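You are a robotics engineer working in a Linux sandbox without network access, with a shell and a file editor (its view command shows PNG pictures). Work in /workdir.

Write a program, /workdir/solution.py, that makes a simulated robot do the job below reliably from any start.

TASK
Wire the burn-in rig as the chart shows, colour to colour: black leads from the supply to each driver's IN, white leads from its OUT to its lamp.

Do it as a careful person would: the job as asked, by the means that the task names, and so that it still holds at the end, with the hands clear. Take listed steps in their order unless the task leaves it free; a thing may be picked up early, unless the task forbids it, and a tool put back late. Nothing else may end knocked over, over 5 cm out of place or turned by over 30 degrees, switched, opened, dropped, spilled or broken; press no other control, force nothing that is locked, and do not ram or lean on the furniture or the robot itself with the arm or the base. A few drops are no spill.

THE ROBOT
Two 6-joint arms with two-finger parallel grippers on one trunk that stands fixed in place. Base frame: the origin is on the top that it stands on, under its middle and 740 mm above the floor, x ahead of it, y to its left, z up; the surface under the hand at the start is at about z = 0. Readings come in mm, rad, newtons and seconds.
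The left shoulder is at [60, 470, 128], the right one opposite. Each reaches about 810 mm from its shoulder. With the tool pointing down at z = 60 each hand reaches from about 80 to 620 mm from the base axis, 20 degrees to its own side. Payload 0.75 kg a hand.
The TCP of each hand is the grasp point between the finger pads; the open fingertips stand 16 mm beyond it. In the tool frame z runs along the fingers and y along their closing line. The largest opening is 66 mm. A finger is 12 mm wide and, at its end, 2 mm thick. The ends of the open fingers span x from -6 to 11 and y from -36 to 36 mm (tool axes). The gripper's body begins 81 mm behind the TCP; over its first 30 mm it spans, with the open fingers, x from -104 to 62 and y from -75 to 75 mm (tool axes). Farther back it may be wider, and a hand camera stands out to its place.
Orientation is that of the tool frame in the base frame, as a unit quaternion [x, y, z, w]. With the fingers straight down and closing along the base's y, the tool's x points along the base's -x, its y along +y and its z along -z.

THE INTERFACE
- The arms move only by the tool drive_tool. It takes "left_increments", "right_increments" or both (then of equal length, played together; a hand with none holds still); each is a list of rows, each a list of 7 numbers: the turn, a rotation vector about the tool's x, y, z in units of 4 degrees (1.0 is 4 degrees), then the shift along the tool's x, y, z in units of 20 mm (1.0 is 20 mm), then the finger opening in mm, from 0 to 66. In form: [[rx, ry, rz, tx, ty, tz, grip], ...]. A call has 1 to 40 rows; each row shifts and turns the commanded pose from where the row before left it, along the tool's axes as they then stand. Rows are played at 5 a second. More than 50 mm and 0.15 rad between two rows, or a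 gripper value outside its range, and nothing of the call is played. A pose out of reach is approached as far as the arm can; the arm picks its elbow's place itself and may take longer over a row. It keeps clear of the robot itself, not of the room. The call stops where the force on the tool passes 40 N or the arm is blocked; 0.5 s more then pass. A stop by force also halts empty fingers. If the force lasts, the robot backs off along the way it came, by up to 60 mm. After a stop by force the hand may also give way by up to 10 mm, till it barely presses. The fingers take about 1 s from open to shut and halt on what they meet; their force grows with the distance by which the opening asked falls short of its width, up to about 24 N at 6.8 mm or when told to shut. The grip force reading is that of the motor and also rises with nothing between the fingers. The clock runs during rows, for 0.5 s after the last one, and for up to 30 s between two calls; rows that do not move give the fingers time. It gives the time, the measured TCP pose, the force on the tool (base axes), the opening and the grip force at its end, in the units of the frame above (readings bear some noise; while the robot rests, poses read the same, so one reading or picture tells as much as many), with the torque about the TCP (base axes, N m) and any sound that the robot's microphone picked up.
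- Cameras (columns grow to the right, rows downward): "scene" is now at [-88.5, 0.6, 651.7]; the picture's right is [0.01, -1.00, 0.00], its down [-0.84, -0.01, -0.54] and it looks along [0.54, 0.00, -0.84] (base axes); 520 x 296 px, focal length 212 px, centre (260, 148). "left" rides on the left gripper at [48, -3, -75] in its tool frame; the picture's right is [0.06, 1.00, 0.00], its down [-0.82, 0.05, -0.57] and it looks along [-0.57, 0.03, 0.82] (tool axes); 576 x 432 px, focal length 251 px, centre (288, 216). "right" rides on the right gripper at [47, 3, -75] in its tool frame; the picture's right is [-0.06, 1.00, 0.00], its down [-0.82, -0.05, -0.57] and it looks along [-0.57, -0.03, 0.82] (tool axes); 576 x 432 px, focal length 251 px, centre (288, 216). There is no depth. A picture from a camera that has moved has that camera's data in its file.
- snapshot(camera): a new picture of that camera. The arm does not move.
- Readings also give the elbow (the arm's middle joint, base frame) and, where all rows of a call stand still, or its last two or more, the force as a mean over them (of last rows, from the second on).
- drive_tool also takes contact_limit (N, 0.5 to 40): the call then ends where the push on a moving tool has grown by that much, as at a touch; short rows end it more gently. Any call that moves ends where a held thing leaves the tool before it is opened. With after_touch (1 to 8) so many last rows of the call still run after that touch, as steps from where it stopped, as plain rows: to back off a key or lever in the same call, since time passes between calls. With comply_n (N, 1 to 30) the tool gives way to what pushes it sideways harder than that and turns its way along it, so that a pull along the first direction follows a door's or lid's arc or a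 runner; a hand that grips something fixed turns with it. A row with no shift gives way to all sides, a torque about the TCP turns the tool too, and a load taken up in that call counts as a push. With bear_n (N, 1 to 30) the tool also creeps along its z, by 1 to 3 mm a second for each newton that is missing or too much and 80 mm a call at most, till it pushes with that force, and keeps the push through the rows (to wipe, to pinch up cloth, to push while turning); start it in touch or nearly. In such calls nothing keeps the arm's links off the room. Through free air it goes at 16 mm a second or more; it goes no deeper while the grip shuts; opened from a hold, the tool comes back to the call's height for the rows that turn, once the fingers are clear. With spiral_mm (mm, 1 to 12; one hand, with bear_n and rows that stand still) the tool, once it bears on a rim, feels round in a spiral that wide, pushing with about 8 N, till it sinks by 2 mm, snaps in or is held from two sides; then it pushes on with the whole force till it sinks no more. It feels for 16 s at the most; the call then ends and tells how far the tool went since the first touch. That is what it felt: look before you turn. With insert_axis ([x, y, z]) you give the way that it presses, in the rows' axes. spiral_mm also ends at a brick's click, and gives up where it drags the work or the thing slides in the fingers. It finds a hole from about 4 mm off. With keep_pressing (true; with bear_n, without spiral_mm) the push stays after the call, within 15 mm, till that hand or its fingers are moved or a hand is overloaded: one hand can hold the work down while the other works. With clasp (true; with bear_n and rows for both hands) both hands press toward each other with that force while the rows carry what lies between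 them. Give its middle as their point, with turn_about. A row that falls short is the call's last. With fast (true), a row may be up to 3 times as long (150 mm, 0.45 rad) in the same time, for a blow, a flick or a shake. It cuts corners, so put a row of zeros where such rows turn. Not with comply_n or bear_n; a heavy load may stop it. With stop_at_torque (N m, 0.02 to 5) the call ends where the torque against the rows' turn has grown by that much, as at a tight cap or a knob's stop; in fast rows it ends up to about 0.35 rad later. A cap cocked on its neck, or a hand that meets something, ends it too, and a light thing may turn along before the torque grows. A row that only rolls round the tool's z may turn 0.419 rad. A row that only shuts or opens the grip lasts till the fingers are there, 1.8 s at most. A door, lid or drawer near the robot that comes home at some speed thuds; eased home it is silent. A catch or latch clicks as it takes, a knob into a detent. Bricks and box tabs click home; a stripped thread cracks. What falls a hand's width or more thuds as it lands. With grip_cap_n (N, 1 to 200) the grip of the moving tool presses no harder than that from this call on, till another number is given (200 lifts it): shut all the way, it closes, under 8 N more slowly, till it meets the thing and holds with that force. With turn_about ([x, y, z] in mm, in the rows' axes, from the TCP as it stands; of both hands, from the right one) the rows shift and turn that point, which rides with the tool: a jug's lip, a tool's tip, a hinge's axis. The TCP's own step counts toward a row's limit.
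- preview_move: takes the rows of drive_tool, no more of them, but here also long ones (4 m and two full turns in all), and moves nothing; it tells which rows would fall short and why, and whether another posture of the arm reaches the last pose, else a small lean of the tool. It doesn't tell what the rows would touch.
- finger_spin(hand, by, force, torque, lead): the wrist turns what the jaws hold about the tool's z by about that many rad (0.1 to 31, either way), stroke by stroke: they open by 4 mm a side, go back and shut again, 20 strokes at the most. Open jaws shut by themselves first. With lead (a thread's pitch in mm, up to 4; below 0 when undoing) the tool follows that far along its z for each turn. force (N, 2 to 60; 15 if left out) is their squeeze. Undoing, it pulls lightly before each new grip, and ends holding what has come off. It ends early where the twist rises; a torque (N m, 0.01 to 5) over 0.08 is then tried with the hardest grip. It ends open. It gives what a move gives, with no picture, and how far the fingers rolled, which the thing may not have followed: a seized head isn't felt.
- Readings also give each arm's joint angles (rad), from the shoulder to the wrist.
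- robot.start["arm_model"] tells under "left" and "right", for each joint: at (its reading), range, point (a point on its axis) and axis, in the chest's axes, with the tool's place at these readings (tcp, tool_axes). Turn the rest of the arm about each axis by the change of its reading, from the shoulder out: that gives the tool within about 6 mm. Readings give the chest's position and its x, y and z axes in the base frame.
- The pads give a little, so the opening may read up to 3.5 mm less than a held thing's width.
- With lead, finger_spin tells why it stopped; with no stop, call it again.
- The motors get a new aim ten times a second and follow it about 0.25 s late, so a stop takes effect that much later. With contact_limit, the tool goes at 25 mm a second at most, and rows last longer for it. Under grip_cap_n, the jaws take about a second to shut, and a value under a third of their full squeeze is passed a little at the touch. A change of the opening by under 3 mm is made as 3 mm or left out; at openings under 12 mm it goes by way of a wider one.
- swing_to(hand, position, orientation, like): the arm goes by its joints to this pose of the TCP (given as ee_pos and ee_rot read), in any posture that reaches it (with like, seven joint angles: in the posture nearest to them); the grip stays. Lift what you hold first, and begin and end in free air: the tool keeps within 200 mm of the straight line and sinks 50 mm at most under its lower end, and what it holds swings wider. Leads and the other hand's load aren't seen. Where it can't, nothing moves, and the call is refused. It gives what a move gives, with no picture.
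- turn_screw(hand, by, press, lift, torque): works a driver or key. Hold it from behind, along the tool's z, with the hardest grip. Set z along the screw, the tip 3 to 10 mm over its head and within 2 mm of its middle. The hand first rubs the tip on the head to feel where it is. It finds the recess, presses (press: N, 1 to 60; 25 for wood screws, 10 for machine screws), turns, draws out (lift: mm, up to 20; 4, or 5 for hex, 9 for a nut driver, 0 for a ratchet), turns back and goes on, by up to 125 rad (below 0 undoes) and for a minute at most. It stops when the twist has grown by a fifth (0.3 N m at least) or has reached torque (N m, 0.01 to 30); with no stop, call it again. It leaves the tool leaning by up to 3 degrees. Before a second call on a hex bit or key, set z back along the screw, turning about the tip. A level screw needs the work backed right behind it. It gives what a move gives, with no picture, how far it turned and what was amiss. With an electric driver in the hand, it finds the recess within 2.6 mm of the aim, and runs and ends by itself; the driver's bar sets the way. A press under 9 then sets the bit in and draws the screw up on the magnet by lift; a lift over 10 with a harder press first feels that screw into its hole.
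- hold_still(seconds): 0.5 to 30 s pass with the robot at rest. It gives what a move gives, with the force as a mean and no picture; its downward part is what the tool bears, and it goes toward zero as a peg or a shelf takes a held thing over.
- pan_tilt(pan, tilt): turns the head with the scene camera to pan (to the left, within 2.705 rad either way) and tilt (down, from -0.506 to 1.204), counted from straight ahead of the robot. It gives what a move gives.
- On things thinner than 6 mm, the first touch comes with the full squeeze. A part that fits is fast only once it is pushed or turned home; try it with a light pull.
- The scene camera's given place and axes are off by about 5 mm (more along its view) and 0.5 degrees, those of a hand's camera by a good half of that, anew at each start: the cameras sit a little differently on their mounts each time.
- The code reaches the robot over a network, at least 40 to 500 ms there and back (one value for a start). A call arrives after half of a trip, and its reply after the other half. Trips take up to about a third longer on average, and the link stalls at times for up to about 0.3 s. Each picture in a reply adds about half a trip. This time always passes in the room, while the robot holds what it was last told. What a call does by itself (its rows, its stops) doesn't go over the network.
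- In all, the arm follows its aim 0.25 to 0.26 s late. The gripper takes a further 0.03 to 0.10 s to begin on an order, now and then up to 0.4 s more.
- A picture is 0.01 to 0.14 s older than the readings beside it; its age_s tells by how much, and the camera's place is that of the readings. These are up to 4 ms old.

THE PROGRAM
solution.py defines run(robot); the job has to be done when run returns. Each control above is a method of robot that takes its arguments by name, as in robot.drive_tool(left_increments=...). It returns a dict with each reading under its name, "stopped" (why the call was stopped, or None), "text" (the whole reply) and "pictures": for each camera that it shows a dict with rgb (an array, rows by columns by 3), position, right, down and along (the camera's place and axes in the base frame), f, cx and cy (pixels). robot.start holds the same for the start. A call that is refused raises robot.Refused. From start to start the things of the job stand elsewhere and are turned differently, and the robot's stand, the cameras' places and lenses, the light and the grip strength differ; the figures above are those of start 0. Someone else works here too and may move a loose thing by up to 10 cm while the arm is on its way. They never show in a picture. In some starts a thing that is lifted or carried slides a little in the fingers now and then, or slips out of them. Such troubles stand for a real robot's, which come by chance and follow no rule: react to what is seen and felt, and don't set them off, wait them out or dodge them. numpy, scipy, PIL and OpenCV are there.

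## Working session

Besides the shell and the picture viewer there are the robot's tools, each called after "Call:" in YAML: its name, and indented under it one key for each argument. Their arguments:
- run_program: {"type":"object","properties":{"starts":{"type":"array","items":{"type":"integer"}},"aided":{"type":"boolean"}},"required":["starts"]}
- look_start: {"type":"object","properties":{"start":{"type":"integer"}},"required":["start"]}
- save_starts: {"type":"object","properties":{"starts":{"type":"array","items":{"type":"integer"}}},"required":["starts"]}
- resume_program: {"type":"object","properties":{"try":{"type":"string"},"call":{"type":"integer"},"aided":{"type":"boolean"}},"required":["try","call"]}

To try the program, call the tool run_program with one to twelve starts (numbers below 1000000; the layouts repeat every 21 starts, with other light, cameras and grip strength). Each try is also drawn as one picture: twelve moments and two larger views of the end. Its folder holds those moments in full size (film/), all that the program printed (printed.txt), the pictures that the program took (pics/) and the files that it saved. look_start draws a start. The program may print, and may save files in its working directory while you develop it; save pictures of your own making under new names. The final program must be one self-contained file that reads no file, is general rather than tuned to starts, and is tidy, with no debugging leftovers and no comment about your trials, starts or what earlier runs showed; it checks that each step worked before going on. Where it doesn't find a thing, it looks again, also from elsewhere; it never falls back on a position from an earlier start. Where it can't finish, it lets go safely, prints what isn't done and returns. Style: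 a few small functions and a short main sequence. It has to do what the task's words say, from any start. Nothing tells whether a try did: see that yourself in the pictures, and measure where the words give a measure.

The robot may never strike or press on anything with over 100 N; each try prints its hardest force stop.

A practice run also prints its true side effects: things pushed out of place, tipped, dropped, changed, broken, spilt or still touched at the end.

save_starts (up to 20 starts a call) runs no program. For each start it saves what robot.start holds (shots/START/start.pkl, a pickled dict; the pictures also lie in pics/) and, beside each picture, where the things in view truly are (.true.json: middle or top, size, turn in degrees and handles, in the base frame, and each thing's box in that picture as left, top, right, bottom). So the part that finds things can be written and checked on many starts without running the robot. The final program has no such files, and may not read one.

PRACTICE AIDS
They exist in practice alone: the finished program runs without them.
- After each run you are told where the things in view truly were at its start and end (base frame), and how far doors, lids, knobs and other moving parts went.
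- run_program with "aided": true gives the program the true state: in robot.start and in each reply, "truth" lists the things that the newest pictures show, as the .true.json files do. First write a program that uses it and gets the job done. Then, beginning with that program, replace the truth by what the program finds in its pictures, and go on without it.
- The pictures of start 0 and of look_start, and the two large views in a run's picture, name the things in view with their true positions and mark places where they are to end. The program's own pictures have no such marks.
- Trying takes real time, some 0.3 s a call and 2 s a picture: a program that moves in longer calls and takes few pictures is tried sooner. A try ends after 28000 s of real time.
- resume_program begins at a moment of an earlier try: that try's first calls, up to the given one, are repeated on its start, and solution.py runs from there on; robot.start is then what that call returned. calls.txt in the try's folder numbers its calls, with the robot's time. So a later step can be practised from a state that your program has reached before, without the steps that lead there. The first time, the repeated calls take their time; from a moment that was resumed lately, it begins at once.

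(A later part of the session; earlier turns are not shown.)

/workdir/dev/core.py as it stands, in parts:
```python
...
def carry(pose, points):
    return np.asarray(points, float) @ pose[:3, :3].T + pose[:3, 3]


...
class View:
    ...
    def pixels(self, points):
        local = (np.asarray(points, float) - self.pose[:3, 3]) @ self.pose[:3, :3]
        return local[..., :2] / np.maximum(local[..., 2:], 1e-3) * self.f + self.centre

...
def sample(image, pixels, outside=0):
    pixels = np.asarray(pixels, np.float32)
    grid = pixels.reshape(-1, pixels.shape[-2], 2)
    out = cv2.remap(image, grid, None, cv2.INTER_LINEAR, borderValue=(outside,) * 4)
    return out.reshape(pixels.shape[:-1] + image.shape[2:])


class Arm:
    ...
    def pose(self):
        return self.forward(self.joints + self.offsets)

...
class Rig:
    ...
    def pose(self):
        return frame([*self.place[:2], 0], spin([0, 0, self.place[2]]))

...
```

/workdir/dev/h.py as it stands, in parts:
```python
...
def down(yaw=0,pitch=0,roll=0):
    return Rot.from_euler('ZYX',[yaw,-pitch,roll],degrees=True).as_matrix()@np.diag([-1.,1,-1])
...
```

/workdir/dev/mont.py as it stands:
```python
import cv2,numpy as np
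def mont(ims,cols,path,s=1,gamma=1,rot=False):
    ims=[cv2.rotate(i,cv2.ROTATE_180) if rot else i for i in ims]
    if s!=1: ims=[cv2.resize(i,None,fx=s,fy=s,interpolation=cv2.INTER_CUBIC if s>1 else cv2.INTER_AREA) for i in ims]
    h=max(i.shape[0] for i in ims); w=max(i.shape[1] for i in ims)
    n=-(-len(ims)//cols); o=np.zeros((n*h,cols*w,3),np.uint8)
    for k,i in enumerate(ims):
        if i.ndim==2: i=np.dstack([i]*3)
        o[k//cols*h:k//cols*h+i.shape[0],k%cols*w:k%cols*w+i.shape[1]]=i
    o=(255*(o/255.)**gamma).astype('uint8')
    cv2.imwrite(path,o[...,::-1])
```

View /workdir/dev/m0.png

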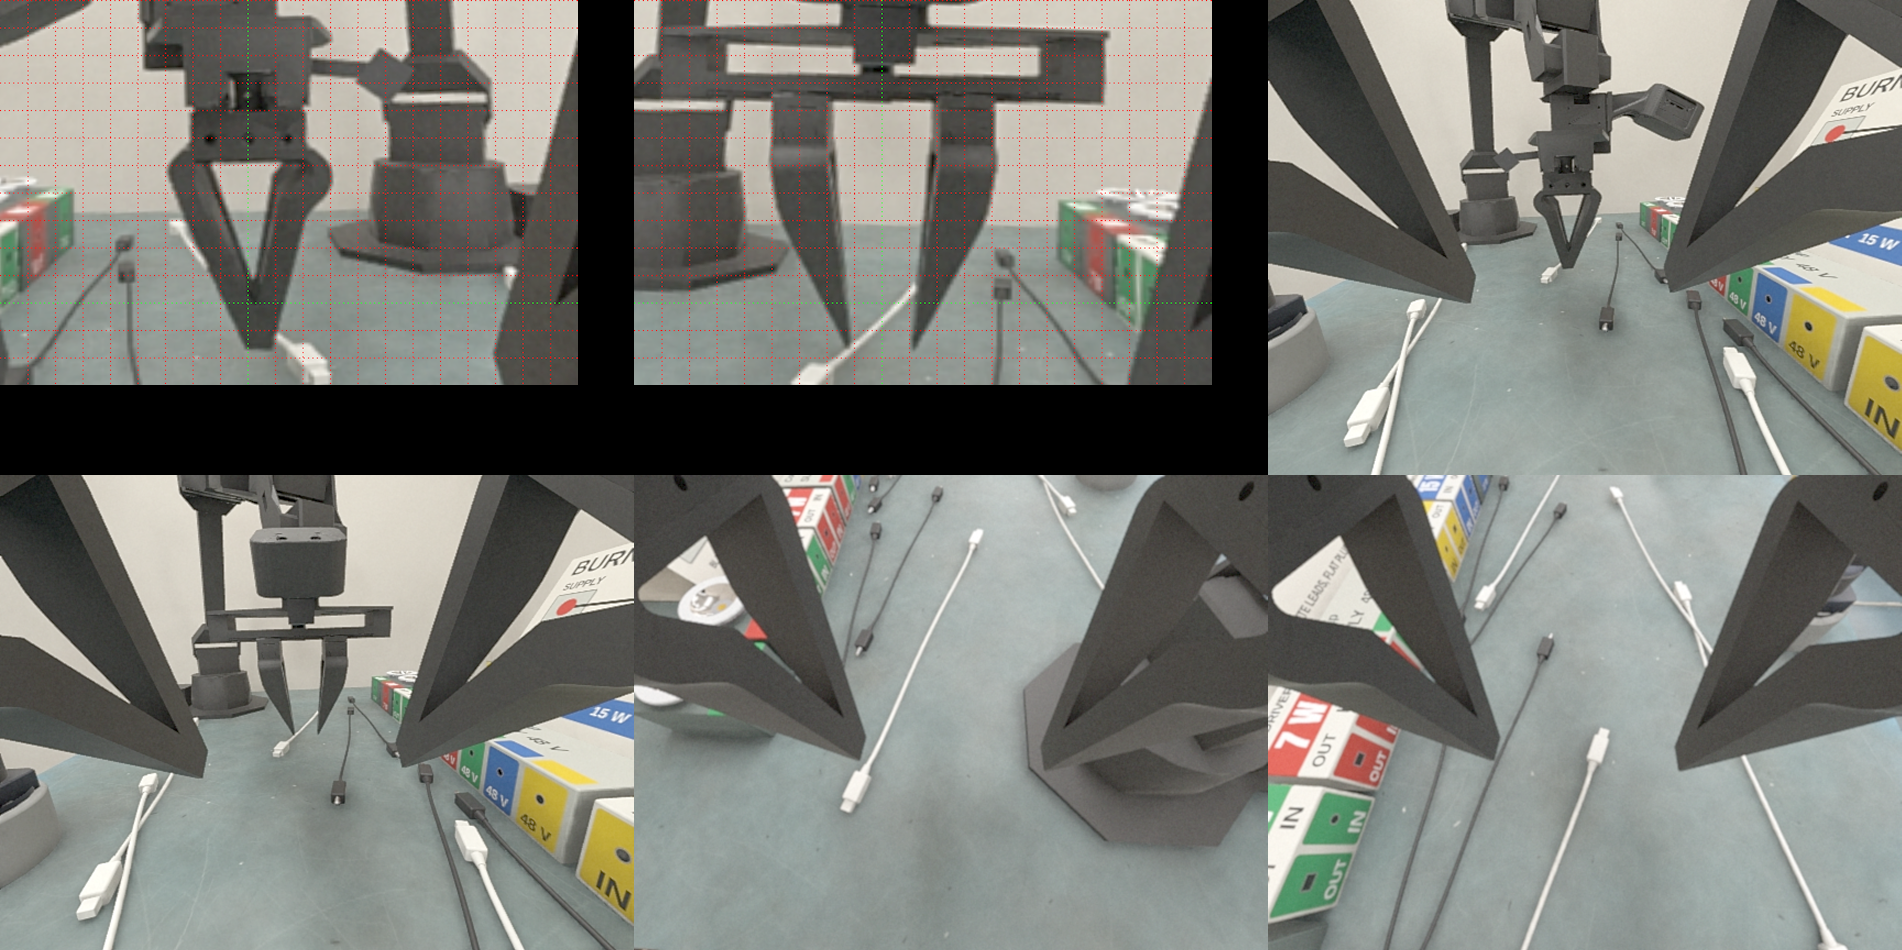

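Call:
run_program:
  starts: [3,4,9,12,16]
  aided: true

```text
start 3: the program ran to its end; ended at 134 s after 94 calls; force stops 0; side effects: none; picture: runs/015_start3/film.png
truly, at the start (base frame, mm): black lead middle [331.0, 177.0, 3.0]; round plug middle [282.0, 326.0, 6.0], turned 18.0 degrees; round plug middle [378.0, 28.0, 6.0], turned -162.0 degrees; black lead middle [371.0, -197.0, 3.0]; round plug middle [360.0, -41.0, 6.0], turned 4.0 degrees; round plug middle [379.0, -353.0, 6.0], turned -176.0 degrees; black lead middle [366.0, 314.0, 4.0]; round plug middle [390.0, 467.0, 6.0], turned -3.0 degrees; round plug middle [317.0, 167.0, 6.0], turned 162.0 degrees; black lead middle [314.0, -150.0, 3.0]; round plug middle [318.0, 6.0, 6.0], turned -2.0 degrees; round plug middle [308.0, -306.0, 6.0], turned 178.0 degrees; white lead middle [176.0, 256.0, 3.0]; flat plug middle [193.0, 441.0, 6.0], turned -6.0 degrees; flat plug middle [155.0, 71.0, 6.0], turned 174.0 degrees; white lead middle [196.0, -128.0, 3.0]
truly, at the end (base frame, mm): black lead middle [331.0, 177.0, 3.0]; round plug middle [282.0, 326.0, 6.0], turned 18.0 degrees; round plug middle [378.0, 28.0, 6.0], turned -162.0 degrees; black lead middle [371.0, -197.0, 3.0]; round plug middle [360.0, -41.0, 6.0], turned 4.0 degrees; round plug middle [379.0, -353.0, 6.0], turned -176.0 degrees; black lead middle [366.0, 314.0, 4.0]; round plug middle [390.0, 467.0, 6.0], turned -3.0 degrees; round plug middle [317.0, 167.0, 6.0], turned 162.0 degrees; black lead middle [314.0, -150.0, 3.0]; round plug middle [318.0, 6.0, 6.0], turned -2.0 degrees; round plug middle [308.0, -306.0, 6.0], turned 178.0 degrees; white lead middle [176.0, 256.0, 3.0]; flat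 plug middle [193.0, 441.0, 6.0], turned -6.0 degrees; flat plug middle [155.0, 71.0, 6.0], turned 174.0 degrees; white lead middle [196.0, -128.0, 3.0]
calibration (np.float64(0.24996210330498503), 64) [414.8  53.3   0. ]

start 4: the program ran to its end; ended at 161 s after 94 calls; force stops 0; side effects: none; picture: runs/015_start4/film.png
truly, at the start (base frame, mm): black lead middle [291.0, 121.0, 3.0]; round plug middle [255.0, 273.0, 6.0], turned 13.0 degrees; round plug middle [325.0, -31.0, 6.0], turned -167.0 degrees; black lead middle [227.0, -232.0, 3.0]; round plug middle [224.0, -76.0, 6.0], turned 0.0 degrees; round plug middle [226.0, -388.0, 6.0], turned -180.0 degrees; black lead middle [310.0, 281.0, 3.0]; round plug middle [308.0, 125.0, 6.0], turned 179.0 degrees; black lead middle [321.0, -276.0, 3.0]; round plug middle [340.0, -121.0, 6.0], turned -8.0 degrees; round plug middle [299.0, -431.0, 6.0], turned 172.0 degrees; white lead middle [185.0, 305.0, 3.0]; flat plug middle [208.0, 490.0, 6.0], turned -8.0 degrees; flat plug middle [159.0, 121.0, 6.0], turned 172.0 degrees; white lead middle [271.0, -338.0, 3.0]; flat plug middle [255.0, -153.0, 6.0], turned 4.0 degrees
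truly, at the end (base frame, mm): black lead middle [291.0, 121.0, 3.0]; round plug middle [255.0, 273.0, 6.0], turned 13.0 degrees; round plug middle [325.0, -31.0, 6.0], turned -167.0 degrees; black lead middle [227.0, -232.0, 3.0]; round plug middle [224.0, -76.0, 6.0], turned 0.0 degrees; round plug middle [226.0, -388.0, 6.0], turned -180.0 degrees; black lead middle [310.0, 281.0, 3.0]; round plug middle [311.0, 438.0, 6.0], turned -1.0 degrees; round plug middle [308.0, 125.0, 6.0], turned 179.0 degrees; black lead middle [321.0, -276.0, 3.0]; round plug middle [340.0, -121.0, 6.0], turned -8.0 degrees; round plug middle [299.0, -431.0, 6.0], turned 172.0 degrees; white lead middle [185.0, 305.0, 3.0]; flat plug middle [208.0, 490.0, 6.0], turned -8.0 degrees; flat plug middle [159.0, 121.0, 6.0], turned 172.0 degrees; white lead middle [271.0, -338.0, 3.0]
calibration (np.float64(0.09494891914445702), 65) [373.8   1.9   0. ]

start 9: the program ran to its end; ended at 143 s after 89 calls; force stops 0; side effects: none; picture: runs/015_start9/film.png
truly, at the start (base frame, mm): black lead middle [394.0, 320.0, 3.0]; round plug middle [405.0, 476.0, 6.0], turned -5.0 degrees; round plug middle [380.0, 165.0, 6.0], turned 175.0 degrees; black lead middle [335.0, -198.0, 4.0]; round plug middle [388.0, -57.0, 6.0], turned -1.0 degrees; round plug middle [268.0, -335.0, 6.0], turned 168.0 degrees; black lead middle [279.0, 228.0, 3.0]; round plug middle [255.0, 383.0, 6.0], turned 10.0 degrees; round plug middle [299.0, 73.0, 6.0], turned -172.0 degrees; black lead middle [336.0, -94.0, 3.0]; round plug middle [355.0, 58.0, 6.0], turned -20.0 degrees; round plug middle [353.0, -248.0, 7.0], turned -170.0 degrees; white lead middle [147.0, 197.0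, 3.0]; flat plug middle [184.0, 379.0, 6.0], turned -12.0 degrees; flat plug middle [106.0, 15.0, 6.0], turned 168.0 degrees; white lead middle [289.0, -242.0, 3.0]
truly, at the end (base frame, mm): black lead middle [394.0, 320.0, 3.0]; round plug middle [405.0, 476.0, 6.0], turned -5.0 degrees; round plug middle [380.0, 165.0, 6.0], turned 175.0 degrees; black lead middle [335.0, -198.0, 4.0]; round plug middle [388.0, -57.0, 6.0], turned -1.0 degrees; round plug middle [268.0, -335.0, 6.0], turned 168.0 degrees; black lead middle [279.0, 228.0, 3.0]; round plug middle [255.0, 383.0, 6.0], turned 10.0 degrees; round plug middle [299.0, 73.0, 6.0], turned -172.0 degrees; black lead middle [336.0, -94.0, 3.0]; round plug middle [355.0, 58.0, 6.0], turned -20.0 degrees; round plug middle [353.0, -248.0, 7.0], turned -170.0 degrees; white lead middle [147.0, 197.0, 3.0]; flat plug middle [184.0, 379.0, 6.0], turned -12.0 degrees; flat plug middle [106.0, 15.0, 6.0], turned 168.0 degrees; white lead middle [289.0, -242.0, 3.0]
calibration (np.float64(0.18990976461923026), 65) [414.4  46.5  -0. ]

start 12: the program ran to its end; ended at 145 s after 84 calls; force stops 0; side effects: none; picture: runs/015_start12/film.png
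truly, at the start (base frame, mm): black lead middle [400.0, 157.0, 3.0]; round plug middle [388.0, 313.0, 6.0], turned 4.0 degrees; round plug middle [412.0, 1.0, 6.0], turned -176.0 degrees; black lead middle [323.0, -89.0, 3.0]; round plug middle [274.0, 59.0, 6.0], turned 15.0 degrees; round plug middle [374.0, -237.0, 6.0], turned -163.0 degrees; black lead middle [399.0, 305.0, 3.0]; round plug middle [384.0, 461.0, 6.0], turned 5.0 degrees; round plug middle [412.0, 150.0, 6.0], turned -175.0 degrees; black lead middle [324.0, -209.0, 5.0]; round plug middle [356.0, -57.0, 6.0], turned -6.0 degrees; round plug middle [279.0, -358.0, 6.0], turned 168.0 degrees; white lead middle [183.0, 333.0, 3.0]; flat plug middle [200.0, 518.0, 6.0], turned -6.0 degrees; flat plug middle [163.0, 148.0, 6.0], turned 174.0 degrees; white lead middle [161.0, -113.0, 3.0]
truly, at the end (base frame, mm): black lead middle [400.0, 157.0, 3.0]; round plug middle [388.0, 313.0, 6.0], turned 4.0 degrees; round plug middle [412.0, 1.0, 6.0], turned -176.0 degrees; black lead middle [323.0, -89.0, 3.0]; round plug middle [274.0, 59.0, 6.0], turned 15.0 degrees; round plug middle [374.0, -237.0, 6.0], turned -163.0 degrees; black lead middle [399.0, 305.0, 3.0]; round plug middle [384.0, 461.0, 6.0], turned 5.0 degrees; round plug middle [412.0, 150.0, 6.0], turned -175.0 degrees; black lead middle [324.0, -209.0, 5.0]; round plug middle [356.0, -57.0, 6.0], turned -6.0 degrees; round plug middle [279.0, -358.0, 6.0], turned 168.0 degrees; white lead middle [183.0, 333.0, 3.0]; flat plug middle [200.0, 518.0, 6.0], turned -6.0 degrees; flat plug middle [163.0, 148.0, 6.0], turned 174.0 degrees; white lead middle [161.0, -113.0, 3.0]
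calibration (np.float64(0.11758825242358739), 66) [414.5  49.1   0. ]

start 16: the program ran to its end; ended at 131 s after 84 calls; force stops 0; side effects: none; picture: runs/015_start16/film.png
truly, at the start (base frame, mm): black lead middle [336.0, 196.0, 4.0]; round plug middle [284.0, 343.0, 6.0], turned 11.0 degrees; round plug middle [400.0, 54.0, 6.0], turned -157.0 degrees; black lead middle [371.0, -181.0, 3.0]; round plug middle [386.0, -25.0, 6.0], turned -5.0 degrees; round plug middle [366.0, -336.0, 8.0], turned -172.0 degrees; black lead middle [360.0, 169.0, 3.0]; round plug middle [367.0, 319.0, 6.0], turned 15.0 degrees; round plug middle [341.0, 18.0, 6.0], turned -172.0 degrees; black lead middle [338.0, -294.0, 3.0]; round plug middle [365.0, -141.0, 6.0], turned -13.0 degrees; round plug middle [336.0, -450.0, 7.0], turned -174.0 degrees; white lead middle [146.0, 198.0, 3.0]; flat plug middle [188.0, 375.0, 6.0], turned -2.0 degrees; flat plug middle [106.0, 21.0, 6.0], turned -175.0 degrees; white lead middle [258.0, -217.0, 3.0]
truly, at the end (base frame, mm): black lead middle [336.0, 196.0, 4.0]; round plug middle [284.0, 343.0, 6.0], turned 11.0 degrees; round plug middle [400.0, 54.0, 6.0], turned -157.0 degrees; black lead middle [371.0, -181.0, 3.0]; round plug middle [386.0, -25.0, 6.0], turned -5.0 degrees; round plug middle [366.0, -336.0, 8.0], turned -172.0 degrees; black lead middle [360.0, 169.0, 3.0]; round plug middle [367.0, 319.0, 6.0], turned 15.0 degrees; round plug middle [341.0, 18.0, 6.0], turned -172.0 degrees; black lead middle [338.0, -294.0, 3.0]; round plug middle [365.0, -141.0, 6.0], turned -13.0 degrees; round plug middle [336.0, -450.0, 7.0], turned -174.0 degrees; white lead middle [146.0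, 198.0, 3.0]; flat plug middle [188.0, 375.0, 6.0], turned -2.0 degrees; flat plug middle [106.0, 21.0, 6.0], turned -175.0 degrees; white lead middle [258.0, -217.0, 3.0]
calibration (np.float64(0.10187845745511481), 64) [414.7 -50.6  -0. ]
```

```bash
cd /workdir; ls runs | tail -8; cat > dev/t.py <<'E'
import pickle,sys; sys.path.insert(0,'dev')
from core import *
from mont import *
GX,GY=np.meshgrid(np.arange(-40,460.),np.arange(-660,660.),indexing='ij')
def ortho(v,z=5):
    P=np.dstack([GX,GY,np.full_like(GX,z)])
    px=v.pixels(P)
    loc=(P-v.pose[:3,3])@v.tool[:3,:3]; cam=carry(np.linalg.inv(v.tool),v.pose[:3,3])
    hit=cam+loc*((16-cam[2])/loc[...,2:])
    free=(hit[...,0]>14)|(np.abs(hit[...,1])<v.gap/2-5)
    ok=free&(px[...,0]>1)&(px[...,0]<574)&(px[...,1]>1)&(px[...,1]<430)&(loc[...,2]>0)
    d=P-v.pose[:3,3]; c=-d[...,2]/np.linalg.norm(d,axis=2)
    return sample(v.rgb,px).astype(np.float32),ok*(c>0.6)*c**8
ims=[]
for r in sys.argv[1:]:
    L=pickle.load(open(f'runs/{r}/log.pkl','rb'))
    V=[v for v in L['views'] if v.tag=='sweep']
    O=[ortho(v) for v in V]
    M=sum(o*w[...,None] for o,w in O)/(sum(w for o,w in O)[...,None]+1e-9)
    M=M.astype('uint8').copy()
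    T={tuple(t['centre']) for v in V for t in v.truth if 'plug' in t['name']}
    for c in T: cv2.circle(M,(int(c[1]+660),int(c[0]+40)),2,(255,0,0),-1)
    ims.append(M[::-1,::-1])
mont(ims,1,'dev/m0.png',1.3,0.8)
E
python3 dev/t.py 015_start3 015_start16
```

```text
013_start8
013_start9
014_start0
015_start12
015_start16
015_start3
015_start4
015_start9
```

View /workdir/dev/m0.png

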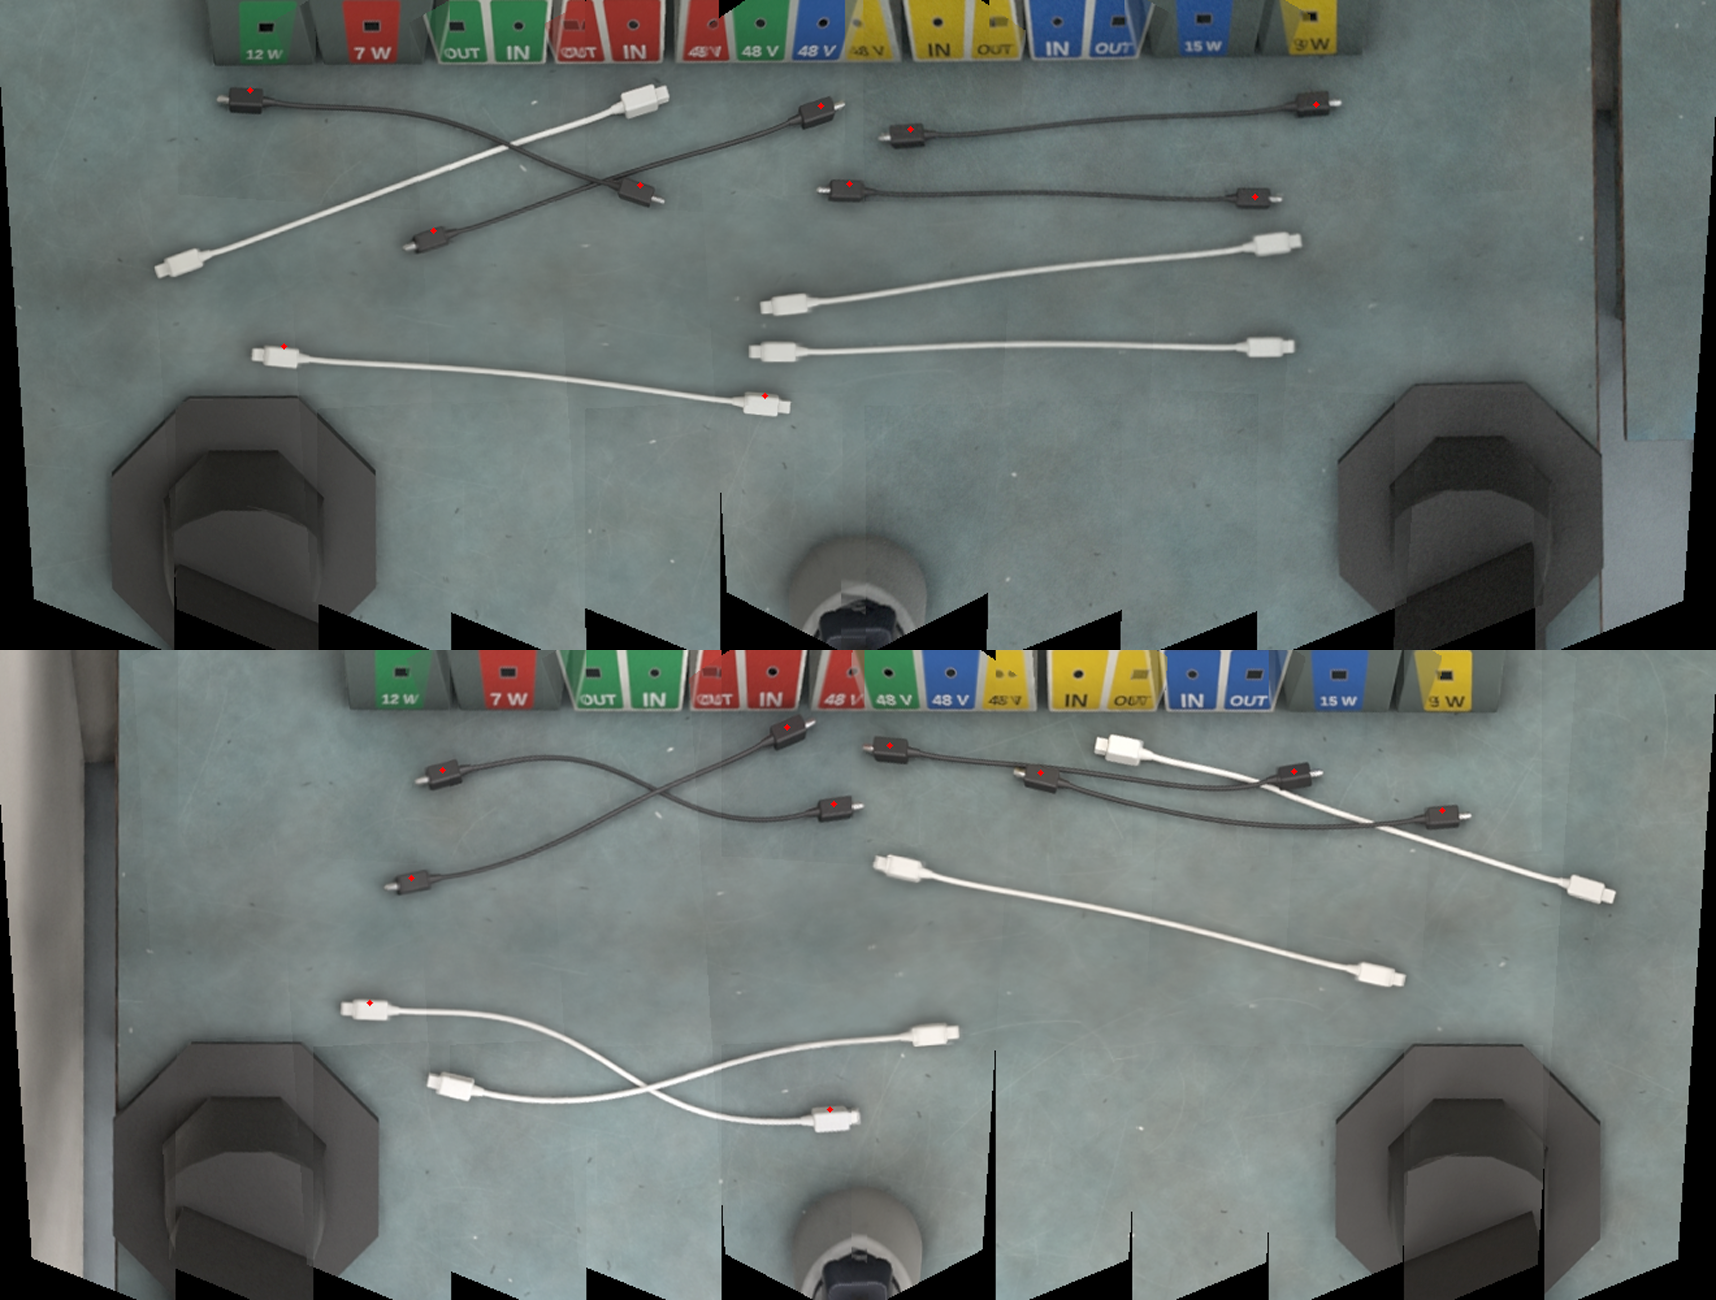

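```bash
mkdir -p /workdir/parts; cd /workdir/parts; cat > a_base.py <<'E'
"""Wires the burn-in rig: finds the sockets and the leads with the cameras, then seats one plug after another.

Lengths are in mm. Places are given in the rig's frame: x runs into the sockets, y along them, z up from the bench.
A stance is the place of a hand with its yaw, pitch and roll in degrees; at zero the fingers point straight down.
"""
from collections import namedtuple
from itertools import product

import cv2
import numpy as np
from scipy.optimize import least_squares
from scipy.spatial.transform import Rotation

Kind = namedtuple("Kind", "name shade cable tip")
BLACK = Kind("black", -1, 270, (22.5, 2.25, 2.25))
WHITE = Kind("white", 1, 330, (22.0, 4.8, 3.0))
BODY = (13.0, 7.0, 6.0)
RELIEF = 22.0

SOCKET_Y = (403, 319, 249, 207, 159, 117, 63, 21, -21, -63, -117, -159, -207, -249, -319, -403)
SOCKETS = np.array([[0, y, 36.0] for y in SOCKET_Y])
TAKES = [BLACK if abs(y) in (21, 63, 117, 207) else WHITE for y in SOCKET_Y]
HUES = {"red": 0, "yellow": 48, "green": 140, "blue": 220}
DOWN = np.diag([-1.0, 1.0, -1.0])


class Trouble(Exception):
    """A step did not work out."""


# Geometry

def spin(vector):
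    return cv2.Rodrigues(np.asarray(vector, float))[0]


def turn_of(matrix):
    return Rotation.from_matrix(matrix).as_rotvec()


def frame(position, rotation=np.eye(3)):
    out = np.eye(4)
    out[:3, :3], out[:3, 3] = rotation, position
    return out


def carry(pose, points):
    return np.asarray(points, float) @ pose[:3, :3].T + pose[:3, 3]


def axes_of(yaw, pitch=0.0, roll=0.0):
    return Rotation.from_euler("ZYX", [yaw, -pitch, roll], degrees=True).as_matrix()


def pose_of(stance):
    return frame(stance[:3], axes_of(*stance[3:]) @ DOWN)


def norm(vectors):
    return np.linalg.norm(vectors, axis=-1)


def unit(vectors):
    return vectors / norm(vectors)[..., None]


def towards(degrees):
    return np.stack([np.cos(np.radians(degrees)), np.sin(np.radians(degrees))], -1)


def bearing(vectors):
    return np.degrees(np.arctan2(vectors[..., 1], vectors[..., 0]))


def wrap(degrees, about=0.0):
    return (degrees - about + 180) % 360 - 180 + about


def grid(*ranges):
    return np.stack(np.meshgrid(*ranges, indexing="ij"), -1).reshape(-1, len(ranges)).astype(float)


def lay(places, points):
    """Points of a thing's own plane, for each of its places (x, y, heading)."""
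    places, points = np.asarray(places, float)[..., None, :], np.asarray(points, float)
    return places[..., :2] + points[:, :1] * towards(places[..., 2]) + points[:, 1:2] * towards(places[..., 2] + 90)


def sample(image, pixels):
    pixels = np.asarray(pixels, np.float32)
    count = pixels.size // 2
    padded = np.resize(pixels, (count // 1024 + 1, 1024, 2))
    values = cv2.remap(image, padded, None, cv2.INTER_LINEAR)
    return values.reshape(-1, *image.shape[2:])[:count].reshape(pixels.shape[:-1] + image.shape[2:])


class View:
    def __init__(self, picture):
        self.rgb, self.f = picture["rgb"], picture["f"]
        self.centre = np.array([picture["cx"], picture["cy"]]) - 0.5
        self.pose = frame(picture["position"], np.column_stack([picture["right"], picture["down"], picture["along"]]))
        self.joints = self.gap = self.tool = None

    def pixels(self, points):
        local = (np.asarray(points, float) - self.pose[:3, 3]) @ self.pose[:3, :3]
        return local[..., :2] / np.maximum(local[..., 2:], 1e-3) * self.f + self.centre

    def rays(self, pixels):
        flat = (np.asarray(pixels, float) - self.centre) / self.f
        return unit(np.concatenate([flat, np.ones_like(flat[..., :1])], -1)) @ self.pose[:3, :3].T

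    def weights(self):
        """How much each pixel tells of the bench: most straight below, nothing where the fingers are."""
        rows, columns = self.rgb.shape[:2]
        rays = self.rays(np.dstack(np.meshgrid(np.arange(1.5, columns, 4), np.arange(1.5, rows, 4))))
        lens, local = carry(np.linalg.inv(self.tool), self.pose[:3, 3]), rays @ self.tool[:3, :3]
        at_tips = lens + local * (16 - lens[2]) / local[..., 2:]
        free = (at_tips[..., 0] > 14) | (np.abs(at_tips[..., 1]) < self.gap / 2 - 4)
        steep = np.clip(-rays[..., 2] - 0.55, 0, None) ** 4 * (free & (local[..., 2] > 0))
        return cv2.resize(steep.astype(np.float32), (columns, rows), interpolation=cv2.INTER_NEAREST)


E
cat > d_bench.py <<'E'
# The leads

class Bench:
    """The bench before the rig from above, a pixel to the mm: how much lighter than the bare top each spot is."""
    CORNER, SIZE = np.array([-680, -470]), (1360, 469)

    def __init__(self, views, robot_parts=()):
        total, weight = np.zeros((2, *self.SIZE[::-1]), np.float32)
        for view in views:
            lighter, trust = self.flatten(view)
            total += lighter * trust
            weight += trust
        for place, radius in robot_parts:
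            cv2.circle(weight, self.pixels(place).astype(int).tolist(), radius, 0, -1)
        self.seen = (weight > 1e-5).astype(np.float32)
        lighter = cv2.GaussianBlur(total / np.maximum(weight, 1e-5) * self.seen, (0, 0), 0.7)
        self.shows = {BLACK: np.clip(-lighter / 0.3 - 0.7, 0, 1), WHITE: np.clip(lighter / 0.2 - 0.7, 0, 1)}
        self.taken = cv2.morphologyEx(np.maximum(*self.shows.values()), cv2.MORPH_OPEN, np.ones((3, 3)))

    def flatten(self, view):
        corners = np.array([[0, 0, 4.0], [0, 10, 4], [-10, 0, 4], [-10, 10, 4]])
        corners += [*(view.pose[:2, 3] + 48 * view.pose[:2, 2]), 0]
        mapping = cv2.getPerspectiveTransform(np.float32(view.pixels(corners)), np.float32(self.pixels(corners)))
        grey, trust = (cv2.warpPerspective(image, mapping, self.SIZE)
                       for image in (cv2.cvtColor(view.rgb, cv2.COLOR_RGB2GRAY), view.weights()))
        trust = cv2.erode(trust, np.ones((5, 5)))
        usual = np.median(grey[trust > 0.3 * trust.max()])
        filled = np.where(trust > 0, grey, usual).astype(np.uint8)
        bare = cv2.resize(cv2.medianBlur(filled[::2, ::5], 21), self.SIZE)
        return np.log((grey + np.float32(4)) / (bare + np.float32(4))), trust

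    def pixels(self, points):
        return np.asarray(points, float)[..., 1::-1] - self.CORNER

    def at(self, image, points):
        return sample(image, self.pixels(points))

    def plug_likeness(self, kind, places):
        parts = ((1.0, grid(range(-11, 12, 3), (-5.5, -2, 2, 5.5))),
                 (0.4, grid(range(-40, -14, 4), [0])),
                 (-0.5, grid(range(-12, 13, 4), (-11, 11))),
                 (-0.4, grid((-27, -24, -21), (-6.5, 6.5))),
                 (-0.3, grid((27, 30), (-5, -2, 2, 5))),
                 (0.2 * kind.shade, grid((17, 20), (-3.5, 3.5))))
        return sum(worth * self.at(self.shows[kind], lay(places, points)).mean(-1) for worth, points in parts) \
            - 0.4 - 0.2 * (kind is WHITE)

    def plugs(self, kind):
        """Places (x, y, heading of the tip) of whatever looks like a plug, with a score of 1 at the best."""
        thick = cv2.GaussianBlur(self.shows[kind], (0, 0), 5)
        peaks = np.argwhere((thick > 0.6) & (thick >= cv2.dilate(thick, np.ones((13, 13)))))
        found = []
        for peak in peaks + self.CORNER[::-1]:
            places = [*peak, 0] + grid(range(-8, 9, 2), range(-8, 9, 2), range(0, 360, 10))
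            scores = self.plug_likeness(kind, places)
            ahead = np.abs(wrap(places[:, 2] - places[scores.argmax(), 2])) < 90
            for half in (ahead, ~ahead):
                near = places[half][scores[half].argmax()] + grid(*[np.arange(-2, 2.1, 0.5)] * 2, range(-8, 9, 2))
                fine = self.plug_likeness(kind, near)
                found.append((fine.max(), near[fine >= fine.max() - 0.02].mean(0)))
        kept = []
        for score, place in sorted(found, key=lambda item: -item[0]):
            if score > 0.3 and not any(norm((place - other)[:2]) < 11 and abs(wrap(place[2] - other[2])) < 60
                                       for _, other in kept):
                kept.append((score, place))
        return kept

    def trace(self, kind, plug):
        """The likeliest courses of the cable from a plug's back, in steps of 10 mm, and each one's cost so far."""
        shows = cv2.GaussianBlur(self.shows[kind], (0, 0), 1.2)
        paths = np.array([[[*lay(plug, [[-RELIEF, 0]])[0], plug[2] + 180, 0]]])
        for _ in range(kind.cable // 10):
            bends = np.tile([-20, -13, -8, -4, 0, 4, 8, 13, 20], len(paths))
            paths = paths.repeat(9, 0)
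            last = paths[:, -1]
            step = 10 * towards(last[:, 2] + bends)
            miss = 1 - (self.at(shows, last[:, :2] + step) + self.at(shows, last[:, :2] + step / 2)) / 2
            after = last + np.column_stack([step, bends, miss + (bends / 20) ** 2])
            order = after[:, 3].argsort()
            cells = np.round(after[order, :3] / [2.5, 2.5, 6]) @ [1, 1e3, 1e6]
            order = order[np.sort(np.unique(cells, return_index=True)[1])[:400]]
            paths = np.concatenate([paths[order], after[order, None]], 1)
        return paths

    def leads(self, kind, waiting=()):
        """Ends of the leads of a kind; waiting lists the sockets whose lead has one end still loose."""
        plugs, joins = self.plugs(kind), []
        for score, plug in plugs:
            paths = self.trace(kind, plug)
            for other_score, other in plugs:
                off = paths[:, -1, :2] - lay(other, [[-RELIEF, 0]])
                costs = paths[:, -1, 3] + (off @ towards(other[2]) / 9) ** 2 + (off @ towards(other[2] + 90) / 4) ** 2 \
                    + (wrap(paths[:, -1, 2] - other[2]) / 15) ** 2 + 4 * (2 - score - other_score)
                joins.append((costs.min(), End(kind, plug, paths[costs.argmin(), :, :3], other[:2], None)))
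            for socket in waiting:
                back = SOCKETS[socket, :2] - [35, 0]
                chord = back - paths[:, -11, :2]
                costs = paths[:, -11, 3] + ((norm(chord) - 88) / 14) ** 2 + 5 * (2 - score) \
                    + (wrap(bearing(chord) - 0.6 * wrap(paths[:, -11, 2])) / 18) ** 2
                joins.append((costs.min(), End(kind, plug, paths[costs.argmin(), :-10, :3], back, socket)))
        return pick_joins(joins)


End = namedtuple("End", "kind plug course far socket")


def pick_joins(joins):
    """The cheapest joins that share no plug and no socket, each seen from all of its loose ends."""
    ends = []
    for cost, end in sorted(joins, key=lambda join: join[0]):
        rivals = [e for e in ends if norm(e.plug[:2] - end.plug[:2]) < 11 or norm(e.far - end.far) < 11
                  or (norm(e.far - end.plug[:2]) < 11) != (norm(e.plug[:2] - end.far) < 11)]
        if cost < 22 and not rivals:
            ends.append(end)
            DEBUG.append(cost)
    return ends


DEBUG=[]
E
cd /workdir; cat > dev/t.py <<'E'
import pickle,sys,time; sys.path.insert(0,'dev')
import core
from mont import *
exec(open('parts/a_base.py').read()+open('parts/d_bench.py').read())
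def conv(L,tag):
    W=np.linalg.inv(L['rig'].pose); out=[]
    for v in L['views']:
        if v.tag.startswith(tag):
            n=View.__new__(View); n.__dict__.update(v.__dict__); n.pose=W@v.pose; n.tool=W@v.tool; out.append(n)
    return out,W
def draw(b,ends,plugs=()):
    im=np.dstack([110+140*b.shows[WHITE]-110*b.shows[BLACK]]*3)*(0.6+0.4*b.seen[...,None]); im=im.astype('uint8').copy()
    for s,p in plugs: cv2.polylines(im,[b.pixels(lay(p,[[-13,-7],[13,-7],[22,0],[13,7],[-13,7]])).astype('int32')],True,(0,0,255))
    for e in ends:
        cv2.polylines(im,[b.pixels(e.course).astype('int32')],False,(255,0,0) if e.socket is None else (255,255,0))
        cv2.polylines(im,[b.pixels(lay(e.plug,[[-13,-7],[13,-7],[22,0],[13,7],[-13,7]])).astype('int32')],True,(0,255,0))
    return im[::-1,::-1]
if __name__=='__main__':
  ims=[]
  for r in sys.argv[1:]:
    L=pickle.load(open(f'runs/{r}/log.pkl','rb')); V,W=conv(L,'sweep')
    t=time.time(); b=Bench(V,[(carry(W,[60,470,0]),118),(carry(W,[60,-470,0]),118),(carry(W,[0,0,0]),66)]); t1=time.time()
    E=[];P=[]
    for k in (BLACK,WHITE):
        DEBUG.clear(); e=b.leads(k); p=b.plugs(k); E+=e; P+=p; print(r,k.name,len(e),np.round(DEBUG,1),np.round([s for s,_ in p],2))
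    print('%.2f %.2f'%(t1-t,time.time()-t1))
    ims.append(draw(b,E,P))
  mont(ims,2 if len(ims)>2 else 1,'dev/m0.png',0.72 if len(ims)>2 else 1.3)
E
python3 dev/t.py 014_start0 015_start3 015_start4 015_start9 015_start12 015_start16
```

```text
014_start0 black 8 [4.7 5.  5.  5.2 5.6 5.8 7.5 7.5] [0.94 0.94 0.94 0.91 0.89 0.87 0.87 0.75 0.59 0.58 0.56 0.55 0.55 0.53
 0.53 0.52 0.49 0.48 0.43 0.43 0.41 0.38 0.35]
014_start0 white 8 [3.  3.4 3.6 3.9 3.9 4.1 4.3 4.3] [1.   1.   1.   1.   1.   1.   1.   0.91 0.58 0.58 0.57 0.57 0.57 0.56
 0.54 0.54 0.48 0.33]
0.23 2.81
015_start3 black 8 [4.5 4.5 4.6 4.7 4.8 4.8 5.  5.1] [0.98 0.89 0.89 0.89 0.88 0.88 0.84 0.82 0.64 0.61 0.59 0.57 0.57 0.56
 0.54 0.52 0.51 0.46 0.46 0.44 0.41 0.36 0.33]
015_start3 white 8 [3.4 3.4 4.  4.  4.1 4.2 5.3 5.4] [1.   1.   1.   1.   1.   1.   1.   0.95 0.59 0.58 0.57 0.56 0.56 0.55
 0.54 0.54]
0.21 1.82
015_start4 black 8 [4.9 4.9 5.4 5.5 5.8 6.3 7.2 7.3] [0.95 0.93 0.93 0.9  0.83 0.82 0.82 0.81 0.77 0.76 0.59 0.59 0.57 0.54
 0.52 0.52 0.43 0.42 0.4  0.32]
015_start4 white 8 [3.1 3.2 4.3 4.4 5.  5.2 6.6 6.9] [1.   1.   1.   1.   1.   1.   0.99 0.88 0.64 0.59 0.59 0.58 0.57 0.56
 0.54 0.54 0.54 0.49 0.3 ]
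0.14 2.35
015_start9 black 8 [4.4 4.6 4.9 5.3 6.6 6.6 6.9 6.9] [0.98 0.94 0.89 0.89 0.86 0.74 0.73 0.65 0.62 0.57 0.54 0.54 0.53 0.53
 0.53 0.53 0.49 0.43 0.41 0.4  0.39 0.37]
015_start9 white 8 [4.  4.1 4.1 4.3 4.9 5.  5.6 5.7] [1.   1.   1.   1.   1.   1.   1.   0.99 0.59 0.58 0.58 0.58 0.58 0.58
 0.56 0.54]
0.20 2.40
015_start12 black 8 [ 2.8  2.8  4.   4.   9.2  9.3 10.3 10.4] [0.95 0.92 0.91 0.89 0.75 0.75 0.67 0.67 0.64 0.6  0.59 0.59 0.56 0.56
 0.55 0.55 0.53 0.52 0.52 0.51 0.5  0.42 0.39 0.36]
015_start12 white 8 [5.4 5.4 5.5 5.6 6.9 7.  8.4 8.6] [1.   1.   1.   1.   1.   0.99 0.99 0.97 0.6  0.59 0.57 0.56 0.56 0.54
 0.54 0.54]
0.16 1.94
015_start16 black 8 [6.  6.2 6.2 6.3 6.4 6.9 8.1 8.3] [0.99 0.87 0.86 0.84 0.8  0.77 0.7  0.58 0.57 0.56 0.55 0.55 0.49 0.48
 0.47 0.35]
015_start16 white 8 [4.2 4.3 4.3 4.4 4.6 4.8 6.  6.1] [1.   1.   1.   1.   1.   1.   1.   0.99 0.59 0.59 0.57 0.57 0.57 0.56
 0.56 0.55 0.32]
0.15 1.47
```

View /workdir/dev/m0.png

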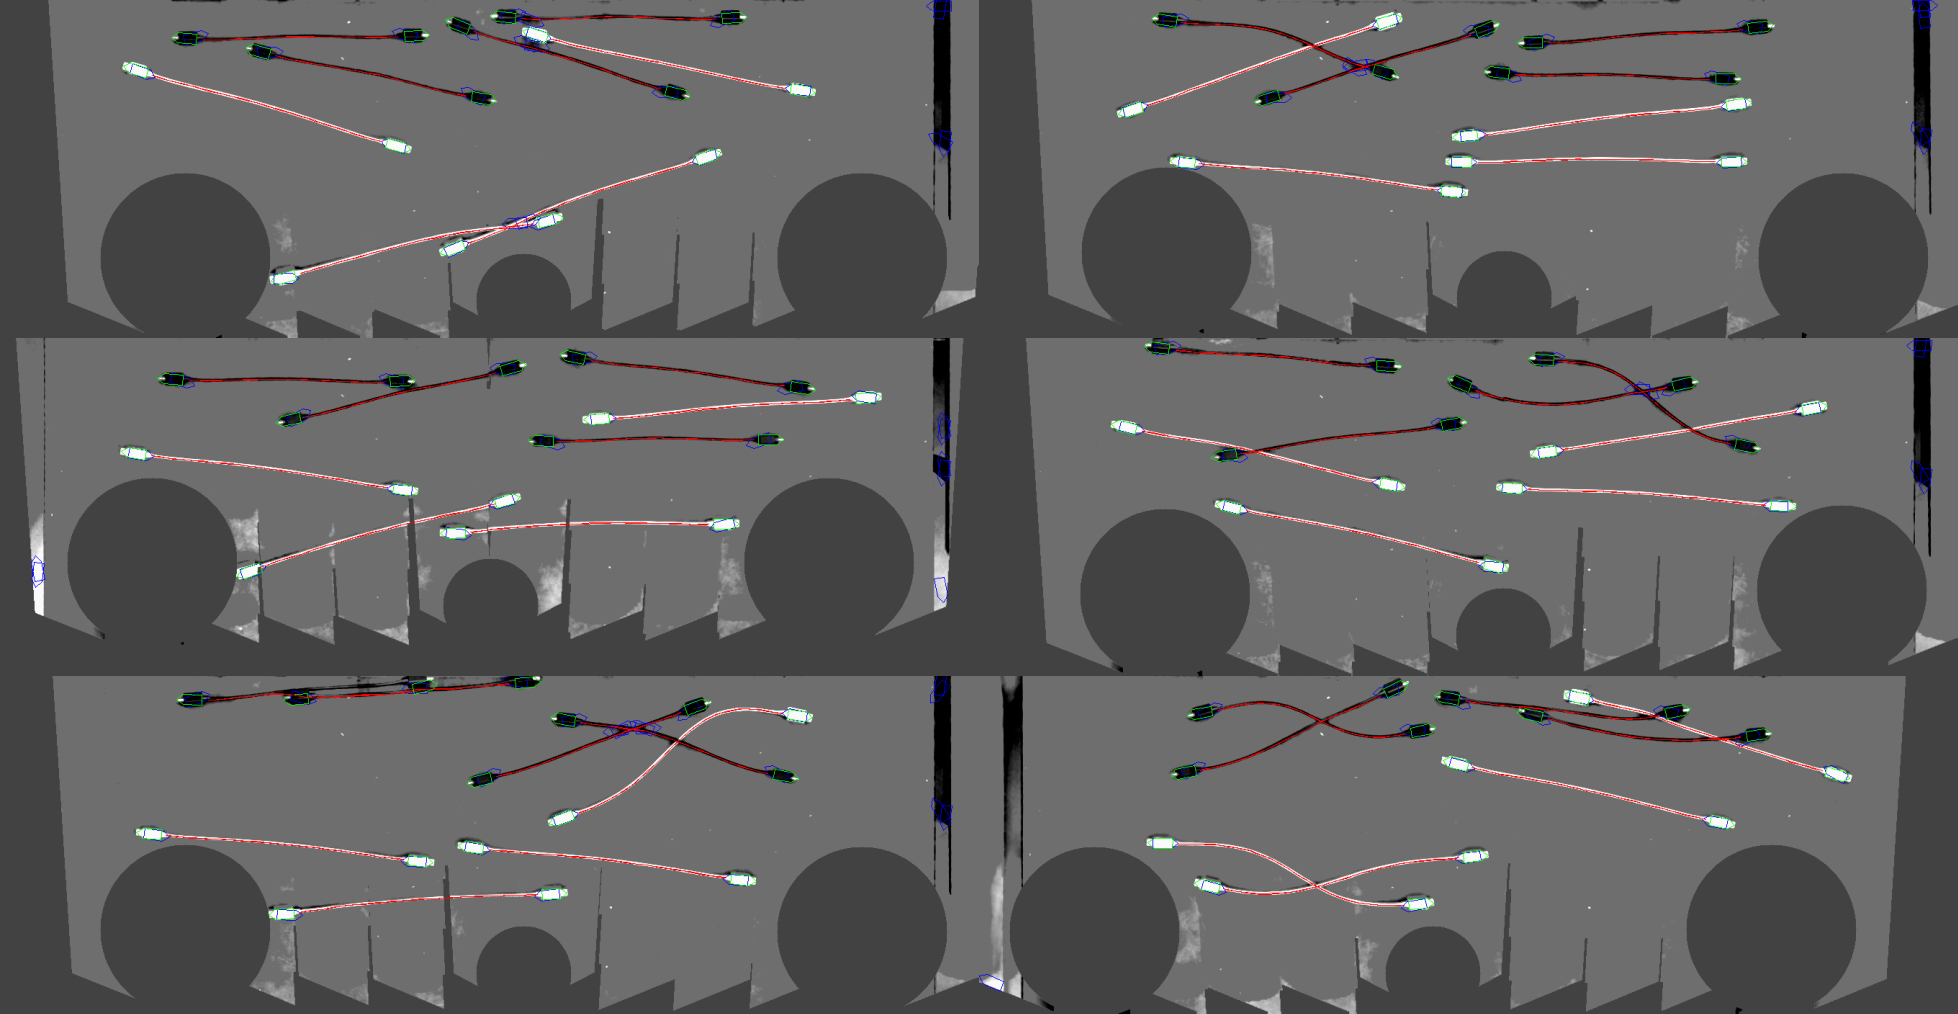

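```bash
cd /workdir; python3 - <<'E'
s=open('parts/d_bench.py').read()
a=s.index('    def __init__'); b=s.index('    def pixels')
s=s[:a]+'''    def __init__(self, views, robot_parts):
        self.open = np.ones(self.SIZE[::-1], np.float32)
        for place, radius in robot_parts:
            cv2.circle(self.open, self.pixels(place).astype(int).tolist(), radius, 0, -1)
        total, weight = sum(self.flatten(view) for view in views)
        self.seen = (weight > 1e-6).astype(np.float32)
        self.lighter = cv2.GaussianBlur(total / np.maximum(weight, 1e-6), (0, 0), 0.7)
        self.shows = {BLACK: np.clip(-self.lighter / 0.3 - 0.7, 0, 1), WHITE: np.clip(self.lighter / 0.2 - 0.7, 0, 1)}
        self.taken = cv2.morphologyEx(np.float32((self.lighter < -0.42) | (self.lighter > 0.24)), cv2.MORPH_OPEN, np.ones((3, 3)))

    def flatten(self, view):
        corners = grid((-20, 20), (-20, 20), [4]) + [*(view.pose[:2, 3] + 48 * view.pose[:2, 2]), 0]
        mapping = cv2.getPerspectiveTransform(np.float32(view.pixels(corners)), np.float32(self.pixels(corners)))
        grey, trust = (cv2.warpPerspective(np.float32(image), mapping, self.SIZE)
                       for image in (cv2.cvtColor(view.rgb, cv2.COLOR_RGB2GRAY), view.weights()))
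        trust = cv2.erode(trust, np.ones((3, 3))) * self.open
        small, known = grey[::2, ::5], np.float32(trust[::2, ::5] > 0)
        guessed = cv2.blur(small * known, (15, 25)) / np.maximum(cv2.blur(known, (15, 25)), 1e-6)
        bare = cv2.resize(cv2.medianBlur(np.where(known, small, guessed).astype(np.uint8), 21), self.SIZE)
        return np.array([np.log((grey + 4) / (np.float32(bare) + 4)) * trust, trust])

'''+s[b:]
open('parts/d_bench.py','w').write(s)
E
cat > dev/t2.py <<'E'
import sys; sys.path.insert(0,'dev')
from t import *
ims=[]
for r,(x0,x1,y0,y1) in (('015_start12',(-90,0,-100,330)),('014_start0',(-90,0,-250,180)),('015_start16',(-110,-20,-430,0)),('015_start4',(-370,-280,-50,380))):
    L=pickle.load(open(f'runs/{r}/log.pkl','rb')); V,W=conv(L,'sweep')
    b=Bench(V,[(carry(W,[60,470,0]),114),(carry(W,[60,-470,0]),114),(carry(W,[0,0,0]),62)])
    sl=np.s_[x0+470:x1+470,y0+680:y1+680]
    ims+= [np.clip(128+b.lighter[sl]*140,0,255).astype('uint8')[::-1,::-1],(b.taken[sl]*255).astype('uint8')[::-1,::-1]]
mont(ims,2,'dev/m0.png',2.2)
E
python3 dev/t2.py
```

```text
(no output)
```

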